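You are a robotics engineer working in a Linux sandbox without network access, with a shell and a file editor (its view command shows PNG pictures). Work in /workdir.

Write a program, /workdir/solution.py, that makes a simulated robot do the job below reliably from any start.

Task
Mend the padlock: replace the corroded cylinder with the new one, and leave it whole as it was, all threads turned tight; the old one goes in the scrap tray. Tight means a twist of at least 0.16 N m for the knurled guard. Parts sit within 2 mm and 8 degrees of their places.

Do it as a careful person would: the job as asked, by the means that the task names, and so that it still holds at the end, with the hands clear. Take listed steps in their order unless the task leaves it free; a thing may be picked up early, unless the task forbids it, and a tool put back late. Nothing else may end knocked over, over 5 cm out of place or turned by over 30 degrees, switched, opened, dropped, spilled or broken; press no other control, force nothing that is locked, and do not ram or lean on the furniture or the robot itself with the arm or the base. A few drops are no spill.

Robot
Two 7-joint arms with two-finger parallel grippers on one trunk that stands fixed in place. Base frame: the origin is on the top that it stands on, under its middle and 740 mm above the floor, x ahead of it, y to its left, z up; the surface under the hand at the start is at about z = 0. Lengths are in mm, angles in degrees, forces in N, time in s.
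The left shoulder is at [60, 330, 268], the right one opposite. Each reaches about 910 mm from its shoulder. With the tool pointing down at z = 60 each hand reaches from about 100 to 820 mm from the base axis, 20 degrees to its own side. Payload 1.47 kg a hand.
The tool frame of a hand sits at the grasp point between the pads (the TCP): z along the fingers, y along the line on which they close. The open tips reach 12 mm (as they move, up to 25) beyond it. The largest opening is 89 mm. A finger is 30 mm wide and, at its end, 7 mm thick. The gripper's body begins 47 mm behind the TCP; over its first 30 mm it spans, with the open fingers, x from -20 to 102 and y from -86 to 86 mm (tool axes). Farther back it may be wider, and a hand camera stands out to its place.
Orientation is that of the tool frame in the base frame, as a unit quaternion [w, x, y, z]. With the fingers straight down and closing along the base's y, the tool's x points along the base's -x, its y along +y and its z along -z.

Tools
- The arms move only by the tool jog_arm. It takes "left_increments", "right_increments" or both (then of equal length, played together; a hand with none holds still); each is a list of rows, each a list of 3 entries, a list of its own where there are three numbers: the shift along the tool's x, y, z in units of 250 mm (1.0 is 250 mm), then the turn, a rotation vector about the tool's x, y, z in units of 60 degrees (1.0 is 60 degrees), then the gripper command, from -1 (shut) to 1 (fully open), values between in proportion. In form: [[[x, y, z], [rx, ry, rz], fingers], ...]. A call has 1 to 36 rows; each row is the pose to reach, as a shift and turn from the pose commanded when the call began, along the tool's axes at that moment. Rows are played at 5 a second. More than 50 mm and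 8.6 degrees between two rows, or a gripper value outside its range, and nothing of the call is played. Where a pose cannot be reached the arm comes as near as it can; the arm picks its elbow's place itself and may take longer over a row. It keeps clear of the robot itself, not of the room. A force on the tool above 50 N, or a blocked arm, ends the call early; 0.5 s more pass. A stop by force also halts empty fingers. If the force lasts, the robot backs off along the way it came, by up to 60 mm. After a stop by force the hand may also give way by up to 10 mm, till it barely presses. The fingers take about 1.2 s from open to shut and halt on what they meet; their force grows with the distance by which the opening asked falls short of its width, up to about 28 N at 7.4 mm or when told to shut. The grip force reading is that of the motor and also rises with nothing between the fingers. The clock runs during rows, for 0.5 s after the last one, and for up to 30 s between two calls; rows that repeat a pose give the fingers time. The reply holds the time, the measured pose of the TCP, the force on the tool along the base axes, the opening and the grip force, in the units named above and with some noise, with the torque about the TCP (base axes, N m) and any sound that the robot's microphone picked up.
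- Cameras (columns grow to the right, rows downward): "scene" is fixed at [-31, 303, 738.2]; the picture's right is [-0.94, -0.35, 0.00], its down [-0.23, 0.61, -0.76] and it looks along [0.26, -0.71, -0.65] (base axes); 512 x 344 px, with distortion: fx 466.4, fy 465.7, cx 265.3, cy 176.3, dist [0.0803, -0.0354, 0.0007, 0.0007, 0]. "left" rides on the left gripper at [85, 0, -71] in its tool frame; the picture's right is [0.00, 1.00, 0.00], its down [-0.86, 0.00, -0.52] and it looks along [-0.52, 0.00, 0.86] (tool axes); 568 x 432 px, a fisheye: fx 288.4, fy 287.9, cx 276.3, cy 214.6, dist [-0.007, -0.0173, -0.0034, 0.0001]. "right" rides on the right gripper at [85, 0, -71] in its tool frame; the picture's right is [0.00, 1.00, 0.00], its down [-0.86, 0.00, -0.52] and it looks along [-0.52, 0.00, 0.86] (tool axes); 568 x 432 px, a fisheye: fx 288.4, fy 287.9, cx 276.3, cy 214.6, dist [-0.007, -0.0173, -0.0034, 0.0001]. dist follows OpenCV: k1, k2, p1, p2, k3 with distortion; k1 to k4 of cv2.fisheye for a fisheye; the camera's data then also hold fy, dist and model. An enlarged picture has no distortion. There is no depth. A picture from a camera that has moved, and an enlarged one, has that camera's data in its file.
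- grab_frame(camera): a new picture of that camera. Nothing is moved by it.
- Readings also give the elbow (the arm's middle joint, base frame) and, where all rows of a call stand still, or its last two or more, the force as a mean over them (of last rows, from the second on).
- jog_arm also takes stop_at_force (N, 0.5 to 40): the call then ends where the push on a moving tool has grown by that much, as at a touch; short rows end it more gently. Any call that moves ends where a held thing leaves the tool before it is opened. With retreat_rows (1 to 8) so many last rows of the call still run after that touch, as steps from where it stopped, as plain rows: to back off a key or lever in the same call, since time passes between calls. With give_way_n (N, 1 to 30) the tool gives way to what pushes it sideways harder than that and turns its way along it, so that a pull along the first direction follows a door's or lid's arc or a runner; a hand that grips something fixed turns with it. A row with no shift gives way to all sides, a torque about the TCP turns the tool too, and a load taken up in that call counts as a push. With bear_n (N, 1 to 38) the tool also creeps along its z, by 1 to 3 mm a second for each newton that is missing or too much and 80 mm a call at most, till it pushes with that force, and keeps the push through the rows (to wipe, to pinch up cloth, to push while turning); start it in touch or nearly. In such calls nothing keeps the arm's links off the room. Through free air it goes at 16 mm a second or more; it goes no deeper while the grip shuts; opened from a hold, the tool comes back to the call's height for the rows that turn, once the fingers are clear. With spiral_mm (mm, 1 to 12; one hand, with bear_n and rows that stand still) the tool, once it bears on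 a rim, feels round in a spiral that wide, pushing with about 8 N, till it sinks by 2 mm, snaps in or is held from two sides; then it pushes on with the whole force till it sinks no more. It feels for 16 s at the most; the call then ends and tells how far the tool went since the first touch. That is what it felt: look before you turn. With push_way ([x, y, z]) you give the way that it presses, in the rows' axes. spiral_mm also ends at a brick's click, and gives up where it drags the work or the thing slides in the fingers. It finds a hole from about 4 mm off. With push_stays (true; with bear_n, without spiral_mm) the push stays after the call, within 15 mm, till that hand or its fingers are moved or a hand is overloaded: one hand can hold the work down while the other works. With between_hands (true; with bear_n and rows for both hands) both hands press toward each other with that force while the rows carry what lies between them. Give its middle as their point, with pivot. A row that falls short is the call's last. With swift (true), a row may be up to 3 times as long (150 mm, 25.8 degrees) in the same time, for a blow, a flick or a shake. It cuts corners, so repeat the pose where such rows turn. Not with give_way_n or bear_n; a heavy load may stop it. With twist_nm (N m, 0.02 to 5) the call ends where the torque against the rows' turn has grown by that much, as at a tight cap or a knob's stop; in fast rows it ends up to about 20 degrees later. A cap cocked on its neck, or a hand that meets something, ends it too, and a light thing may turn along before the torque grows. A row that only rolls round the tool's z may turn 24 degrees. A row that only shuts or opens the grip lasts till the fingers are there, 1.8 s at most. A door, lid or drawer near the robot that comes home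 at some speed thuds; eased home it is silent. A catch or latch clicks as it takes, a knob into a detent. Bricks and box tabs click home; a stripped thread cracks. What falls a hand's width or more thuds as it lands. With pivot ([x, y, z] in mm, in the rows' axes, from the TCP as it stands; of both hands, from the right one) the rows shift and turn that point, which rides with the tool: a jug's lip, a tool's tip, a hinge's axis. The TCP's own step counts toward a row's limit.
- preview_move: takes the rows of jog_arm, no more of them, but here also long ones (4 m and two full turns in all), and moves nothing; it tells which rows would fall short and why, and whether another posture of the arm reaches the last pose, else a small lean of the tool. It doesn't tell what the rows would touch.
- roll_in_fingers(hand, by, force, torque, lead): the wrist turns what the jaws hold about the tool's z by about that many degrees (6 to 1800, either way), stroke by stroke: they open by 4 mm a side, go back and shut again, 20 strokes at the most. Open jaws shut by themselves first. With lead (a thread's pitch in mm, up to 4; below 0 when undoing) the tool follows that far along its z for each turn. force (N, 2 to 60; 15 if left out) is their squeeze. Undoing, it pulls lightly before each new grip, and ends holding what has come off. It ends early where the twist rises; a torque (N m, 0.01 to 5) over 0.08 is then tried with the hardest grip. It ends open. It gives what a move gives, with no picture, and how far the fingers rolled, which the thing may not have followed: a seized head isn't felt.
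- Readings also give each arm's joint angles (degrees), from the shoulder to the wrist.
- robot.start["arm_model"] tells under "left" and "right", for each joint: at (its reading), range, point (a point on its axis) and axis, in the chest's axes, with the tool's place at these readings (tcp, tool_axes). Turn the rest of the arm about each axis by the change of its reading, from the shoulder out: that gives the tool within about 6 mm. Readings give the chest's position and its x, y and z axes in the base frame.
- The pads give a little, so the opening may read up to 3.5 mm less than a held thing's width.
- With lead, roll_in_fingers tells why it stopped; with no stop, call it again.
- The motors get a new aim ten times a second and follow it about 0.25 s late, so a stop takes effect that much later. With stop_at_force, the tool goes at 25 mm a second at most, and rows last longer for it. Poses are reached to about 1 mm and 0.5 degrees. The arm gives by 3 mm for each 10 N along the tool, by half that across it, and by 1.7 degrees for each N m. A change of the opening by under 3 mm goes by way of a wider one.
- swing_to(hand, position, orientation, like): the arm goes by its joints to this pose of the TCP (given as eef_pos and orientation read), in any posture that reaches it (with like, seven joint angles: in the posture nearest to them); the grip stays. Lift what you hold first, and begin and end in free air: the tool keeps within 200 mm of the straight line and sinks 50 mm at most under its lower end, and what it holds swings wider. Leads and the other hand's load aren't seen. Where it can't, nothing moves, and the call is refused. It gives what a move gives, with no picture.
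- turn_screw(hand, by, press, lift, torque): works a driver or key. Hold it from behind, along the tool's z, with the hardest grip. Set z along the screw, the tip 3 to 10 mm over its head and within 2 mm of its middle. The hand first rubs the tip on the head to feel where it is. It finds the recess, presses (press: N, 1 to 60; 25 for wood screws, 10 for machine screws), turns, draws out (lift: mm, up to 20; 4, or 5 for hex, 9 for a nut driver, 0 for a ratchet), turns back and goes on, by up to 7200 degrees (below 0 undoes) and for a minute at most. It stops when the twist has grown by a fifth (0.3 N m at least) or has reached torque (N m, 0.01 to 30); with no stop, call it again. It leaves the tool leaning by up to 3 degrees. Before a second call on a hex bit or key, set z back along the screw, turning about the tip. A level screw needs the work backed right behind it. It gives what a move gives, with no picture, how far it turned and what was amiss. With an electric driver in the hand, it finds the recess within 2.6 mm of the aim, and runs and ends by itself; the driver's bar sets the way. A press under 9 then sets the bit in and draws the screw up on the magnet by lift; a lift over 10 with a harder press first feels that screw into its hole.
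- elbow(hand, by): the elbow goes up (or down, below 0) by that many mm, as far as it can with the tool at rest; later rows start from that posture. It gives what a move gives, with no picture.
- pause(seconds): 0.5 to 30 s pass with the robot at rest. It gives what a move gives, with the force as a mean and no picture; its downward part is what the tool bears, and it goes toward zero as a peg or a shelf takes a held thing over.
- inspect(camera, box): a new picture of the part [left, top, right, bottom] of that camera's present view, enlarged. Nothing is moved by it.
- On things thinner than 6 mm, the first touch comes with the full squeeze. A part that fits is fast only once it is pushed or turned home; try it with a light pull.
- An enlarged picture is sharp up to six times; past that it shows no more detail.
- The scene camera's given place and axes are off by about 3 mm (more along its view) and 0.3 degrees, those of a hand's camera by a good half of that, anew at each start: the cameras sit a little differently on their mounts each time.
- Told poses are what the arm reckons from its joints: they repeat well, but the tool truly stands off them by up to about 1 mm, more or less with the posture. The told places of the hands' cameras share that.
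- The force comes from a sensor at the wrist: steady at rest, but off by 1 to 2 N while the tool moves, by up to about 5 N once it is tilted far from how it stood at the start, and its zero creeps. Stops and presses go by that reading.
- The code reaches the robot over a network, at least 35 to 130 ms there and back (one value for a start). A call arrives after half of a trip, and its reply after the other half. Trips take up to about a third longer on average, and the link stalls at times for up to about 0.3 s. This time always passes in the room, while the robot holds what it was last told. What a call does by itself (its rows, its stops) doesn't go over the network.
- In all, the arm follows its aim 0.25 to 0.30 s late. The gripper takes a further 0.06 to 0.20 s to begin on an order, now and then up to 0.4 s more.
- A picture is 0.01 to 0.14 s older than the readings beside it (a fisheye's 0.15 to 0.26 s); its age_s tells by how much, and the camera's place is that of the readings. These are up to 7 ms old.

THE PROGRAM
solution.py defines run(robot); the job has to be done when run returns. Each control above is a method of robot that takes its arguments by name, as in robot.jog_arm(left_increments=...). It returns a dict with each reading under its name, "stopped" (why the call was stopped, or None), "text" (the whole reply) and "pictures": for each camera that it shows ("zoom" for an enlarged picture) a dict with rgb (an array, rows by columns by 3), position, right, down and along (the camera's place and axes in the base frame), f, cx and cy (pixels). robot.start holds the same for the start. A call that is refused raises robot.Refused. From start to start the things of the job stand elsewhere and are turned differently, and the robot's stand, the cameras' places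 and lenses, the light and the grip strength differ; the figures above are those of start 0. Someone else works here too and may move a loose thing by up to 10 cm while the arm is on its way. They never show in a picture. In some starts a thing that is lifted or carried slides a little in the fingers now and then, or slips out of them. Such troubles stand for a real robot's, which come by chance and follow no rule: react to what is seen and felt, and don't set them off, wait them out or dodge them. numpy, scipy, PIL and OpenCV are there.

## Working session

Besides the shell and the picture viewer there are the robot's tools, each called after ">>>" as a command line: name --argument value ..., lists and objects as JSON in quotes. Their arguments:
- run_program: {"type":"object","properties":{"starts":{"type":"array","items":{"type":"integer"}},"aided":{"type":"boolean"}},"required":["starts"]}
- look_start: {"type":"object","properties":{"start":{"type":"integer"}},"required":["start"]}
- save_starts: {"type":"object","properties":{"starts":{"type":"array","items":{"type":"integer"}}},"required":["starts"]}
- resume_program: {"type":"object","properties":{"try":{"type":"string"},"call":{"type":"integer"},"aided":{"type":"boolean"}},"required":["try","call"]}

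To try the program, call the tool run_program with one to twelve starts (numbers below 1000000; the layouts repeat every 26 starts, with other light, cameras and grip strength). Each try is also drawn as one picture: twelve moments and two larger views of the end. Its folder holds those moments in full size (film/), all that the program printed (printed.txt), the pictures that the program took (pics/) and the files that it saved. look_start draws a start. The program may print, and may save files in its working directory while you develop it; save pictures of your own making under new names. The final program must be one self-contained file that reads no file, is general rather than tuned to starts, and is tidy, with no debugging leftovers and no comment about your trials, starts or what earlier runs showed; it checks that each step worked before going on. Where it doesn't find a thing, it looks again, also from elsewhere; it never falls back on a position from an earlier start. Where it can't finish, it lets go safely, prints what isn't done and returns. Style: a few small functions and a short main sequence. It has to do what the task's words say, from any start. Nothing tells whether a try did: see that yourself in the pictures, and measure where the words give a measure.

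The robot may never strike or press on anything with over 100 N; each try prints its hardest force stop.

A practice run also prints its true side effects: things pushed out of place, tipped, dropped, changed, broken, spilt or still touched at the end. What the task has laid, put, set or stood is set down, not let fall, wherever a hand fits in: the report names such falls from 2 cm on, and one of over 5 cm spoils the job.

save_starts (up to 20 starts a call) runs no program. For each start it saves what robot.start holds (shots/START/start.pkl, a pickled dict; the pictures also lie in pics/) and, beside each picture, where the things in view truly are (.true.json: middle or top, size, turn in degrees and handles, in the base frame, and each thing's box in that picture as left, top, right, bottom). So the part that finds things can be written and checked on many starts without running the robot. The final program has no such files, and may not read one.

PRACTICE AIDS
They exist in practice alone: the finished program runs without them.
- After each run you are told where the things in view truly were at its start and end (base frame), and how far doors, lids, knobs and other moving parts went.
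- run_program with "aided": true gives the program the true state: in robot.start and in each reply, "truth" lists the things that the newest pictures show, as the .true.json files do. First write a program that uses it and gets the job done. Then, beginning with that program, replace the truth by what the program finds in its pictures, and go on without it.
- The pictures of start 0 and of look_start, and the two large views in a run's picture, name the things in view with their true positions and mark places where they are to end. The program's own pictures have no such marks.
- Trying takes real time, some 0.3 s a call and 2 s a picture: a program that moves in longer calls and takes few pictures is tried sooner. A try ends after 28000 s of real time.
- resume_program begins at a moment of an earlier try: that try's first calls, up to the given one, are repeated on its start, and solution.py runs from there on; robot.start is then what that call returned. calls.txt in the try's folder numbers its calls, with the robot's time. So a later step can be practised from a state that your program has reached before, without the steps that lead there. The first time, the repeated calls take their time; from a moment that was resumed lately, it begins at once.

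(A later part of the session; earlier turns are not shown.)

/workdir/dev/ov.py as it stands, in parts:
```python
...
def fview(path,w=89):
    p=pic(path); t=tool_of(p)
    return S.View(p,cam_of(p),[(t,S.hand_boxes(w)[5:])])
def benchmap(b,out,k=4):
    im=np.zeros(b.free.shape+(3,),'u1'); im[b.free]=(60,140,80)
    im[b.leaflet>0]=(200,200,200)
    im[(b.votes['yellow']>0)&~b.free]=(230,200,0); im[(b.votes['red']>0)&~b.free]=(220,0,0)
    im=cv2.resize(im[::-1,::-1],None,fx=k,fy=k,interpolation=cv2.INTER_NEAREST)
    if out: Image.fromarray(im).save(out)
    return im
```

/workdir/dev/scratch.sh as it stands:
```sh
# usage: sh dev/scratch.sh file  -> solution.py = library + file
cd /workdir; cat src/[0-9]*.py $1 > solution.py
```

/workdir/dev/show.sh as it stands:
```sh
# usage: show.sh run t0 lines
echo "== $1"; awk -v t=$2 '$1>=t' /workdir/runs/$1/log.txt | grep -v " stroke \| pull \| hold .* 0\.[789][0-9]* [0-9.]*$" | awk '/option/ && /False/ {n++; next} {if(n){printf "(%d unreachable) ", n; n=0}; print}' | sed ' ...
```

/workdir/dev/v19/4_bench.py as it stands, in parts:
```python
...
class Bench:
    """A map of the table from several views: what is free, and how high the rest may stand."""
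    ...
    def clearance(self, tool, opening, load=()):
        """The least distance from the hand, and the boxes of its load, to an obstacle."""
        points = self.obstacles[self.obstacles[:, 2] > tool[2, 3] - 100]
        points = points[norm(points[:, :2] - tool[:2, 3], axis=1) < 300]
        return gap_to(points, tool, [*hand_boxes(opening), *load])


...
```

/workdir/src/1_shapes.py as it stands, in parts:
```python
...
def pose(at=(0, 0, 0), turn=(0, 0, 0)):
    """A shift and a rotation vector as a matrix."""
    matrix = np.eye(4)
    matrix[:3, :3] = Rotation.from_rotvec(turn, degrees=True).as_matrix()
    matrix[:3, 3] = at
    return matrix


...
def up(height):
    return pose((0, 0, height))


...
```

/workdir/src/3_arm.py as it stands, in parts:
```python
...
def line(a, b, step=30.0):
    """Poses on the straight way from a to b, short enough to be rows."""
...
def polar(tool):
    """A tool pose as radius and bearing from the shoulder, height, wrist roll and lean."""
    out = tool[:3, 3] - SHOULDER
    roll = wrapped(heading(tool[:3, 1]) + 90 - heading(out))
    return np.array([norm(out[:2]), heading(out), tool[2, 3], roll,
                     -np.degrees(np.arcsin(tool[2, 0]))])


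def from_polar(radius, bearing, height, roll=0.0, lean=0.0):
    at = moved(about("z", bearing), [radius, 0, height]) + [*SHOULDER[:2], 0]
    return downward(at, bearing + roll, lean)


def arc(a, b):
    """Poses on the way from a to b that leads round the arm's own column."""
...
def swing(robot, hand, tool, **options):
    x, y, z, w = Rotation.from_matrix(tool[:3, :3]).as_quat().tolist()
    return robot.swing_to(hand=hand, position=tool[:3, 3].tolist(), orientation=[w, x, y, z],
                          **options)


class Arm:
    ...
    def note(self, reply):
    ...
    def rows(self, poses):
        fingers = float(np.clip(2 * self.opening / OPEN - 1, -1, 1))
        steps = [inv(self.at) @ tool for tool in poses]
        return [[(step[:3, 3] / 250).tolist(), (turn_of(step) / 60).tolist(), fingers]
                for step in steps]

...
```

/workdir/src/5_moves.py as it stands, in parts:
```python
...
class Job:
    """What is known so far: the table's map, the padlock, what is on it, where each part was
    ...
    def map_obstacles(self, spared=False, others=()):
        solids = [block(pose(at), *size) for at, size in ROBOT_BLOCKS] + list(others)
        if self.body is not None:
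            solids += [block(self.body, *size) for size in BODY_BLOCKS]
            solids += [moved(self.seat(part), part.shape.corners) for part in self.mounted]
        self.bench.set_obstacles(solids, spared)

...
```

```bash
cd /workdir && sh dev/show.sh 024_start25 560 22; sh dev/show.sh 024_start8 335 62; sh dev/show.sh 024_start2 335 22
```

```text
== 024_start25
(1 unreachable) 560 option 132 -4.32 [228.6 -154.4 42.3][-33. -31.2 -88.9]v [243.4 46.2 42.3 -139.4 -40.7] 319.6 True
578 set down new cylinder [228.1 -174.3 17.8][6.3 26.9 -160.2] True -0.42
596 option 6 0 [214.5 -203. 280. ][-0. -0. 39.4]v [200. 39.4 280. 0. -0. ] 287.15 True
601 see new cylinder [230.1 -192.1 9.7][76.2 -54.7 49.5] 0.85 103 flipped 0.77 155
601 option 7 6.98 [234.9 -132.5 139.7][-0. -0. 85.4]v [263.9 48.5 139.7 37. -0. ] 222.21 True
606 see new cylinder [230.9 -193.4 7. ][89.9 -3.6 -3.6] 0.86 101 flipped 0.58 153
608 option 16 40.09 [230.9 -193.4 27.5][-0. -0. 85.5]v [218.8 38.6 27.5 46.8 0. ] 142.99 True
611 see new cylinder [226.5 -192.6 6.6][28. 115.8 -117.7] 0.96 103 flipped 0.64 155
611 option 15 40.04 [226.4 -192.6 28.1][-0. -0. 85.3]v [215.8 39.5 28.1 45.8 -0. ] 140.0 True
614 see new cylinder [226.4 -192.8 6.7][27.9 115.9 -117.6] 0.96 103 flipped 0.64 155
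622 grasp new cylinder [225.3 -192.7 27.6][-0.4 -0. 85.4]v 19.5 19.79 [0.4 0.3 -0.1] 27.9
624 hold new cylinder [0.1 0.2 20.6][52.4 -77.6 -53. ] change [-0.2 -0.2 -0. ][-0.4 0.3 -0.2] 1.0 19.5
624 option 174 77.3 [251.8 -107.8 27.2][-0.7 0.6 94.1]v [293.5 49.2 27.2 44.9 0.8] 220.04 True
634 hold new cylinder [0.1 0.2 20.7][52.6 -77.5 -53.1] change [-0. 0. 0.][0. 0. -0.1] 1.0 19.5
639 hold new cylinder [-0.1 0.4 20.9][52.4 -78. -53.1] change [-0.1 0.3 0.2][0.1 -0.4 0.2] 1.0 19.5
639 set down new cylinder [252.9 -108.2 6.5][17.8 114.2 -112.7] True -0.02
654 option 6 0 [235.1 -131.6 280. ][-0. -0. 48.6]v [264.6 48.6 280. 0. -0. ] 320.37 True
660 see new cylinder [252.1 -107. 6.4][18.7 114.2 -112.6] 0.88 104 flipped 0.85 156
660 option 7 6.82 [248. -47.4 136.4][-0. -0. 93.9]v [339.5 56.4 136.4 37.5 -0. ] 287.62 True
665 see new cylinder [252. -107.7 6.4][18.8 114.2 -112.6] 0.96 103 flipped 0.64 155
666 option 18 20.69 [252.7 -119.2 32.1][22.5 24.1 -84. ]v [285.6 47.6 32.1 -133.8 30. ] 148.04 True
675 see new cylinder [252.1 -107.6 6.6][18.8 114.2 -112.7] 0.91 155 flipped 0.98 103
== 024_start8
338 see new cylinder [249.1 -301.3 17. ][-0. 0. -63.4] 0.94 154 flipped 0.9 102
340 option 3 23.02 [251.8 -301.2 36.8][-0.3 8. 4.1]v [194. 8.5 36.8 -4.4 8. ] 154.88 True
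346 see new cylinder [249.5 -301.2 17.4][-0. 0. -62.5] 0.97 154 flipped 0.99 102
354 grasp new cylinder [252.6 -301. 36.9][-0.6 8.3 4.9]v 19.8 19.8 [0. 0.5 0.1] 27.6
355 TROUBLE the new cylinder slipped out of the fingers
370 option 6 0 [258. -301.5 280. ][-0. -0. 8.2]v [200. 8.2 280. 0. -0. ] 287.15 True
374 see new cylinder [251.5 -302.8 17. ][-0. 0. -44.6] 0.94 154 flipped 0.92 102
408 TROUBLE there is no pose that the arm can reach
422 option 6 0 [257.9 -301.4 280. ][-0. -0. 8.2]v [200. 8.2 280. 0. -0. ] 287.15 True
426 see new cylinder [251.2 -302.5 16.9][-0. 0. -44.7] 0.93 154 flipped 0.92 102
457 TROUBLE there is no pose that the arm can reach
470 option 6 0 [257.9 -301.3 280. ][-0. -0. 8.2]v [200. 8.2 280. 0. -0. ] 287.15 True
475 see new cylinder [251.2 -302.3 16.9][-0. 0. -46.1] 0.95 154 flipped 0.92 102
478 option 1 36.41 [253.9 -301.4 43.7][-1.5 7.9 21.3]v [196. 8.4 43.7 13. 8. ] 157.34 True
483 see new cylinder [252. -302.8 17.3][-0. 0. -43.9] 0.94 154 flipped 0.99 102
492 grasp new cylinder [254.1 -301.6 44.2][-1.5 8. 23.4]v 19.8 19.8 [-0. 0.6 -0.4] 27.9
494 option 246 -11.79 [278.3 -420.8 43.7][1.6 7.8 -22.6]v [236.5 -22.6 43.7 -0. 7.9] 197.44 True
511 set down new cylinder [276.1 -419.5 17.2][0.1 -0.4 -90.5] True 0.16
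526 option 6 0 [249.9 -407. 280. ][-0. 0. -22.1]v [204.9 -22.1 280. 0. -0. ] 289.32 True
531 see new cylinder [276.2 -419.4 16.9][-0.1 -0.1 -90. ] 0.82 154 flipped 0.75 102
534 option 141 0.53 [276.2 -419.4 40.9][-0.1 0. 0. ]v [234. -22.5 40.9 22.5 0. ] 159.13 True
539 see new cylinder [275.8 -419.6 16.8][0. -0. -88.8] 0.98 153 flipped 0.98 101
548 grasp new cylinder [275.9 -419.3 40.8][-0. -0.1 1.1]v 20.1 19.96 [0.3 0.3 -0.6] 27.6
555 DROP new cylinder [230.9 -336.5 167.4][0.3 0.2 1.5]v 5 14
555 TROUBLE TEST drop of the new cylinder
570 option 6 0 [258.4 -367.8 280. ][-0. 0. -10.8]v [202. -10.8 280. 0. -0. ] 288.03 True
574 see new cylinder [286.6 -372.7 6.3][-57.6 73.4 -45.8] 0.87 155 flipped 0.94 103
574 option 7 9.81 [345.9 -363.7 196.3][-0. -0. 8.7]v [287.9 -6.7 196.3 15.4 -0. ] 274.97 True
579 see new cylinder [286.8 -372.5 6.4][-57.8 73.2 -45.4] 0.83 155 flipped 0.98 103
581 option 5 47.1 [289.5 -372.2 29.7][-11.9 -1. -170.4]v [233.4 -10.4 29.7 -160.4 -8. ] 191.39 True
589 see new cylinder [288.5 -372.3 6.4][-57.9 73.1 -45.4] 0.99 103 flipped 0.66 155
594 grasp new cylinder [291.5 -371.8 29.8][-11.8 -1. -170.5]v 19.8 19.79 [0.3 0.8 -1.1] 28.5
596 option 230 72.72 [203.2 14.9 29.6][-4.5 -6.6 -67.7]v [373.4 67.5 29.6 -135.3 -7.5] 321.72 True
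606 TROUBLE the new cylinder slipped out of the fingers
608 TROUBLE there is no clear way for the arm
610 TROUBLE there is no clear way for the arm
613 TROUBLE there is no clear way for the arm
== 024_start2
335 option 55 13.67 [60.4 -201.7 35.4][-11.6 19.9 59.6]v [128.3 89.8 35.4 -29.5 22. ] 144.7 True
342 see new cylinder [57.4 -208. 17.2][-0. 0. -30.3] 0.88 153 flipped 1.0 101
350 grasp new cylinder [61.6 -201.6 35.8][-11.1 19.9 58.9]v 20.1 19.97 [-0.1 -0.5 0.2] 28.1
352 option 278 -16.26 [234.2 -174.4 35.6][-8.1 21.4 41.2]v [233.6 41.8 35.6 -0. 22.4] 258.49 True
365 TROUBLE the new cylinder has tipped in the fingers
377 TROUBLE the new cylinder slipped out of the fingers
406 option 6 0 [474.5 -640. 280. ][-0. 0. -36.8]v [517.6 -36.8 280. -0. -0. ] 511.95 True
414 see new cylinder [492.4 -643.6 7.5][-0.3 127.2 -127.1] 0.44 154 flipped 0.33 102
414 wrong colour
414 TROUBLE the new cylinder was not found
446 option 6 1 [417.1 -598. 280. ][-0. 0. -36.9]v [446.5 -36.9 280. 0. -0. ] 452.08 True
452 see new cylinder [489.3 -661.9 6.5][88.7 17.7 -17.6] 0.23 84 flipped 0.23 84
452 wrong colour
452 TROUBLE the new cylinder was not found
483 option 6 0 [474.2 -639.5 280. ][-0. 0. -36.8]v [517.1 -36.8 280. 0. -0. ] 511.48 True
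491 see new cylinder [491.3 -643. 7.5][-0.3 127.2 -127.1] 0.44 154 flipped 0.3 102
491 wrong colour
491 TROUBLE the new cylinder was not found
523 option 6 1 [418.4 -598.1 280. ][-0. 0. -36.8]v [447.6 -36.8 280. 0. -0. ] 452.95 True
529 see new cylinder [489.4 -661.9 6.5][88.7 17.7 -17.6] 0.23 84 flipped 0.23 84
529 wrong colour
529 TROUBLE the new cylinder was not found
```

```bash
cd /workdir && sh dev/show.sh 024_start25 675 14; sh dev/show.sh 024_start32 700 26; awk '$2>603 && $2<609' runs/024_start8/calls.txt | tr '\n' ';'; echo; awk '$2>705 && $2<716' runs/024_start25/calls.txt | tr '\n' ';'; echo;  awk '$2>458 && $2<463' runs/024_start11/calls.txt | tr '\n' ';'
cat > dev/s5.py <<'E'


def run(robot):
    job = Job(robot)
    arm = job.arm
    np.set_printoptions(suppress=True, precision=1, linewidth=200)
    print(polar(arm.at), robot.start["right_joint angles"], robot.start["right_elbow"])
    print([j["range"] for j in robot.start.get("arm_model", {}).get("right", {}).get("joints", [])])
    goal = from_polar(200, 50, 330)
    start = up(330 - arm.at[2, 3]) @ arm.at
    way = line(arm.at, start) + arc(start, goal)
    print(len(way), robot.preview_move(right_increments=arm.rows(way[::-1][::len(way) // 30 + 1][::-1]))["text"][:900])
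    try:
        arm.note(swing(robot, "right", goal, like=[50, -56, 0, 142, 0, 90, 0]))
        print("swung", polar(arm.at), arm.reply["right_joint angles"], arm.time - robot.start["time_s"])
    except robot.Refused as e:
        print("refused", e)
E
sh dev/scratch.sh dev/s5.py
```

```text
== 024_start25
675 see new cylinder [252.1 -107.6 6.6][18.8 114.2 -112.7] 0.91 155 flipped 0.98 103
683 grasp new cylinder [253.1 -118.3 33.2][22.5 23.9 -84. ]v 19.5 19.79 [0.2 1.6 -0.6] 27.7
(8 unreachable) 685 option 91 17.05 [253.4 -129.9 28. ][88.3 -92.8 50.7] [278.3 46. 28. -138.8 -59.7] 419.74 True
708 set down new cylinder [252.8 -156. 17.4][0.1 -0.5 -160.4] True 0.4
711 TROUBLE there is no clear way for the arm
713 TROUBLE there is no clear way for the arm
715 TROUBLE there is no clear way for the arm
717 TROUBLE there is no clear way for the arm
719 TROUBLE there is no clear way for the arm
721 TROUBLE there is no clear way for the arm
== 024_start32
705 grasp knurled guard [203.7 -563.6 28.9][-0.1 -0.5 -57. ]v 33.6 33.67 [0.7 0.4 0.9] 27.0
713 DROP knurled guard [196.7 -360.5 181.9][-0.2 0.6 0.6]v 12 17
713 TROUBLE TEST drop of the knurled guard
720 see knurled guard [199.8 -363.2 117.5][-0.2 -0.1 -89.4] 0.21 170 flipped 0.17 206
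723 see knurled guard [200. -362.4 111.6][-0. 0. -89.5] 0.23 168 flipped 0.18 204
728 see knurled guard [200.3 -359. 114.7][0. -0. -89.5] 0.19 170 flipped 0.21 206
740 option 6 0 [139.9 -513.3 280. ][-0. 0. -66.4]v [200. -66.4 280. -0. -0. ] 287.15 True
747 see knurled guard [132.7 -521.6 16.8][43.6 99.1 99.3] 0.39 208 flipped 0.34 172
747 option 7 7.82 [88.4 -562.1 146.8][-0. 0. -137.5]v [233.9 -83. 146.8 -54.5 -0. ] 201.89 True
752 see knurled guard [126.6 -519.9 20.9][84. 37.9 37.9] 0.43 208 flipped 0.4 172
752 option 6 0 [278.1 -493.1 280. ][-0. 0. -36.8]v [272.3 -36.8 280. 0. -0. ] 325.01 True
758 see knurled guard [309.8 -497.6 16.8][47.9 95.2 95.2] 0.18 102 flipped 0.17 102
758 option 6 0 [99.1 -526.1 280. ][-0. 0. -78.7]v [200. -78.7 280. -0. -0. ] 287.15 True
763 see knurled guard [113.8 -554.9 20.8][78.3 53.1 52.9] 0.57 174 flipped 0.63 210
763 option 7 7.54 [169.4 -577. 150.8][-0. 0. -21.5]v [270.1 -66.1 150.8 44.6 -0. ] 233.51 True
767 see knurled guard [107. -559. 20.8][22.5 115.2 115.1] 0.4 98 flipped 0.4 98
767 option 6 0 [42.6 -130.8 280. ][-0. -0. 95.]v [200. 95. 280. 0. -0.] 287.15 True
776 see knurled guard [-9.2 -319.5 16.8][6.3 124.3 124.3] 0.2 172 flipped 0.23 208
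776 option 6 0 [83.9 -549.4 280. ][-0. 0. -83.8]v [220.7 -83.8 280. -0. -0. ] 296.67 True
785 see knurled guard [101.4 -565. 16.9][30.7 109.6 109.6] 0.33 208 flipped 0.29 172
785 option 6 0 [45.1 -529.4 280. ][-0. 0. -94.3]v [200. -94.3 280. 0. -0. ] 287.15 True
788 see knurled guard [57.3 -549.1 16.7][55.9 86.8 86.9] 0.3 210 flipped 0.26 174
805 option 6 0 [153.5 -506.8 280. ][-0. 0. -62.1]v [200. -62.1 280. 0. -0. ] 287.15 True
812 see knurled guard [161. -508.4 16.7][75.4 58.8 58.8] 0.27 174 flipped 0.2 210
812 option 6 0 [279.3 -493.5 280. ][-0. 0. -36.7]v [273.5 -36.7 280. 0. -0. ] 325.72 True
816 see knurled guard [309.3 -497.6 16.8][48.4 94.7 94.8] 0.16 102 flipped 0.2 102
396 605.7 s jog_arm;397 606.9 s jog_arm;398 607.9 s jog_arm;399 608.0 s preview_move;400 608.0 s preview_move;401 608.1 s preview_move;402 608.2 s preview_move;403 608.2 s preview_move;
513 707.2 s jog_arm;514 708.3 s pause;515 708.3 s inspect;516 709.8 s jog_arm;517 710.7 s jog_arm;518 712.0 s jog_arm;519 712.9 s jog_arm;520 714.2 s jog_arm;521 715.1 s jog_arm;
325 458.8 s jog_arm;326 459.7 s jog_arm;327 460.9 s jog_arm;328 461.8 s jog_arm;329 462.0 s preview_move;330 462.1 s preview_move;331 462.2 s preview_move;332 462.4 s preview_move;333 462.5 s preview_move;334 462.6 s preview_move;335 462.8 s preview_move;
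```

>>> resume_program --try "024_start8" --call 398

```text
start 8: the program ran to its end; ended at 612 s after 3 calls; force stops 0; side effects: none; picture: runs/025_start8/film.png
truly, at the start (base frame, mm): new cylinder middle [250.0, -301.0, 17.0], turned -63.0 degrees; knurled guard middle [198.0, -310.0, 112.0], turned -90.0 degrees; weather cover middle [198.0, -310.0, 109.0], turned -90.0 degrees; corroded cylinder middle [198.0, -310.0, 103.0], turned -90.0 degrees; scrap top [184.0, -505.0, 4.0], turned -94.0 degrees; leaflet middle [407.0, -208.0, 133.0], turned -82.0 degrees; knurled nut middle [253.0, 55.0, 5.0], turned -90.0 degrees; padlock body middle [198.0, -310.0, 58.0], turned -90.0 degrees; scrap tray middle [184.0, -505.0, 15.0], turned -94.0 degrees; steel collar middle [248.0, 135.0, 4.0], turned -90.0 degrees; number dial middle [158.0, 70.0, 4.0], turned 10.0 degrees
truly, at the end (base frame, mm): new cylinder middle [289.0, -273.0, 7.0], turned 178.0 degrees; knurled guard middle [325.0, -516.0, 12.0], turned -132.0 degrees; weather cover middle [181.0, -108.0, 17.0], turned -28.0 degrees; corroded cylinder middle [185.0, -504.0, 21.0], turned -99.0 degrees; scrap top [184.0, -505.0, 4.0], turned -94.0 degrees; padlock body middle [198.0, -310.0, 58.0], turned -89.0 degrees; leaflet middle [407.0, -208.0, 133.0], turned -82.0 degrees; leaflet middle [447.0, 250.0, 133.0], turned -90.0 degrees; knurled nut middle [253.0, 55.0, 5.0], turned -90.0 degrees; number dial middle [158.0, 70.0, 4.0], turned 10.0 degrees; number dial middle [83.0, 60.0, 4.0], turned 80.0 degrees; steel collar middle [248.0, 135.0, 4.0], turned -90.0 degrees
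[ 289.7   20.7  154.8 -150.7   -7.9] [24.4, -24.5, -1.1, 152.1, -4.9, 59.6, 156.3] [-7.0, -361.0, 556.0]
[]
32 right hand would fall short: row 16 (row 16: the arm would meet the robot's body; short by 4.0 mm and 116.0 degrees; another posture of the arm reaches the last pose)
swung [200.4  50.2 329.7  -0.3  -0.2] [49.1, -55.8, 0.5, 142.0, 0.5, 93.7, -0.5] 4.0
```

```bash
cd /workdir/dev && cat > t19.py <<'E'
from t6 import *
import re
def survey_at(run,t,body):
    """the job with the last survey before robot time t"""
    calls=[l.split() for l in open(f'/workdir/runs/{run}/calls.txt')]
    grabs=[float(c[1]) for c in calls if len(c)>3 and c[3]=='grab_frame']
    fs=sorted(glob.glob(f'/workdir/runs/{run}/pics/*right.png'))[1:]
    assert len(fs)==len(grabs),(len(fs),len(grabs))
    ks=[k for k,g in enumerate(grabs) if g<=t]
    take=[ks[-1]]
    while grabs[take[0]]-grabs[take[0]-1]<5.5 and len(take)<4: take.insert(0,take[0]-1)
    j=S.Job(R); j.body=body; j.mounted=[]
    j.bench=S.Bench([fview(fs[k]) for k in take],body); j.files=[fs[k] for k in take]
    j.map_obstacles()
    return j
def B(y): return S.pose((197.8,y,100),(0,0,-90))
if __name__=='__main__':
    j=survey_at('024_start25',660,B(-360))
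    a=S.from_polar(278.3,46,330,-138.8,-59.7); g=S.from_polar(200,50,330)
    for t in S.arc(a,g): print(S.polar(t),round(j.bench.clearance(t,34),1),end='; ')
    ims=[benchmap(survey_at(r,t,B(y)).bench,None,3) for r,t,y in (('024_start25',660,-360),('024_start32',740,-360),('024_start2',400,-360),('024_start21',420,-310),('024_start20',977,-310),('024_start19',838,-260))]
    Image.fromarray(np.vstack([np.hstack(ims[k:k+2]) for k in (0,2,4)])).save('a.png')
E
python3 t19.py
```

```text
[ 274.9   46.2  330.  -132.8  -57.1] 40.0; [ 271.5   46.3  330.  -126.7  -54.5] 40.0; [ 268.1   46.5  330.  -120.7  -51.9] 40.0; [ 264.7   46.7  330.  -114.7  -49.3] 40.0; [ 261.3   46.9  330.  -108.6  -46.7] 40.0; [ 257.9   47.   330.  -102.6  -44.1] 20.8; [254.5  47.2 330.  -96.6 -41.5] 14.6; [251.1  47.4 330.  -90.5 -38.9] 31.8; [247.7  47.6 330.  -84.5 -36.3] 40.0; [244.3  47.7 330.  -78.5 -33.7] 40.0; [240.9  47.9 330.  -72.4 -31.1] 40.0; [237.4  48.1 330.  -66.4 -28.6] 40.0; [234.   48.3 330.  -60.3 -26. ] 40.0; [230.6  48.4 330.  -54.3 -23.4] 40.0; [227.2  48.6 330.  -48.3 -20.8] 40.0; [223.8  48.8 330.  -42.2 -18.2] 40.0; [220.4  49.  330.  -36.2 -15.6] 40.0; [217.   49.1 330.  -30.2 -13. ] 40.0; [213.6  49.3 330.  -24.1 -10.4] 40.0; [210.2  49.5 330.  -18.1  -7.8] 40.0; [206.8  49.7 330.  -12.1  -5.2] 40.0; [203.4  49.8 330.   -6.   -2.6] 40.0; [200.  50. 330.   0.  -0.] 40.0; 
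```

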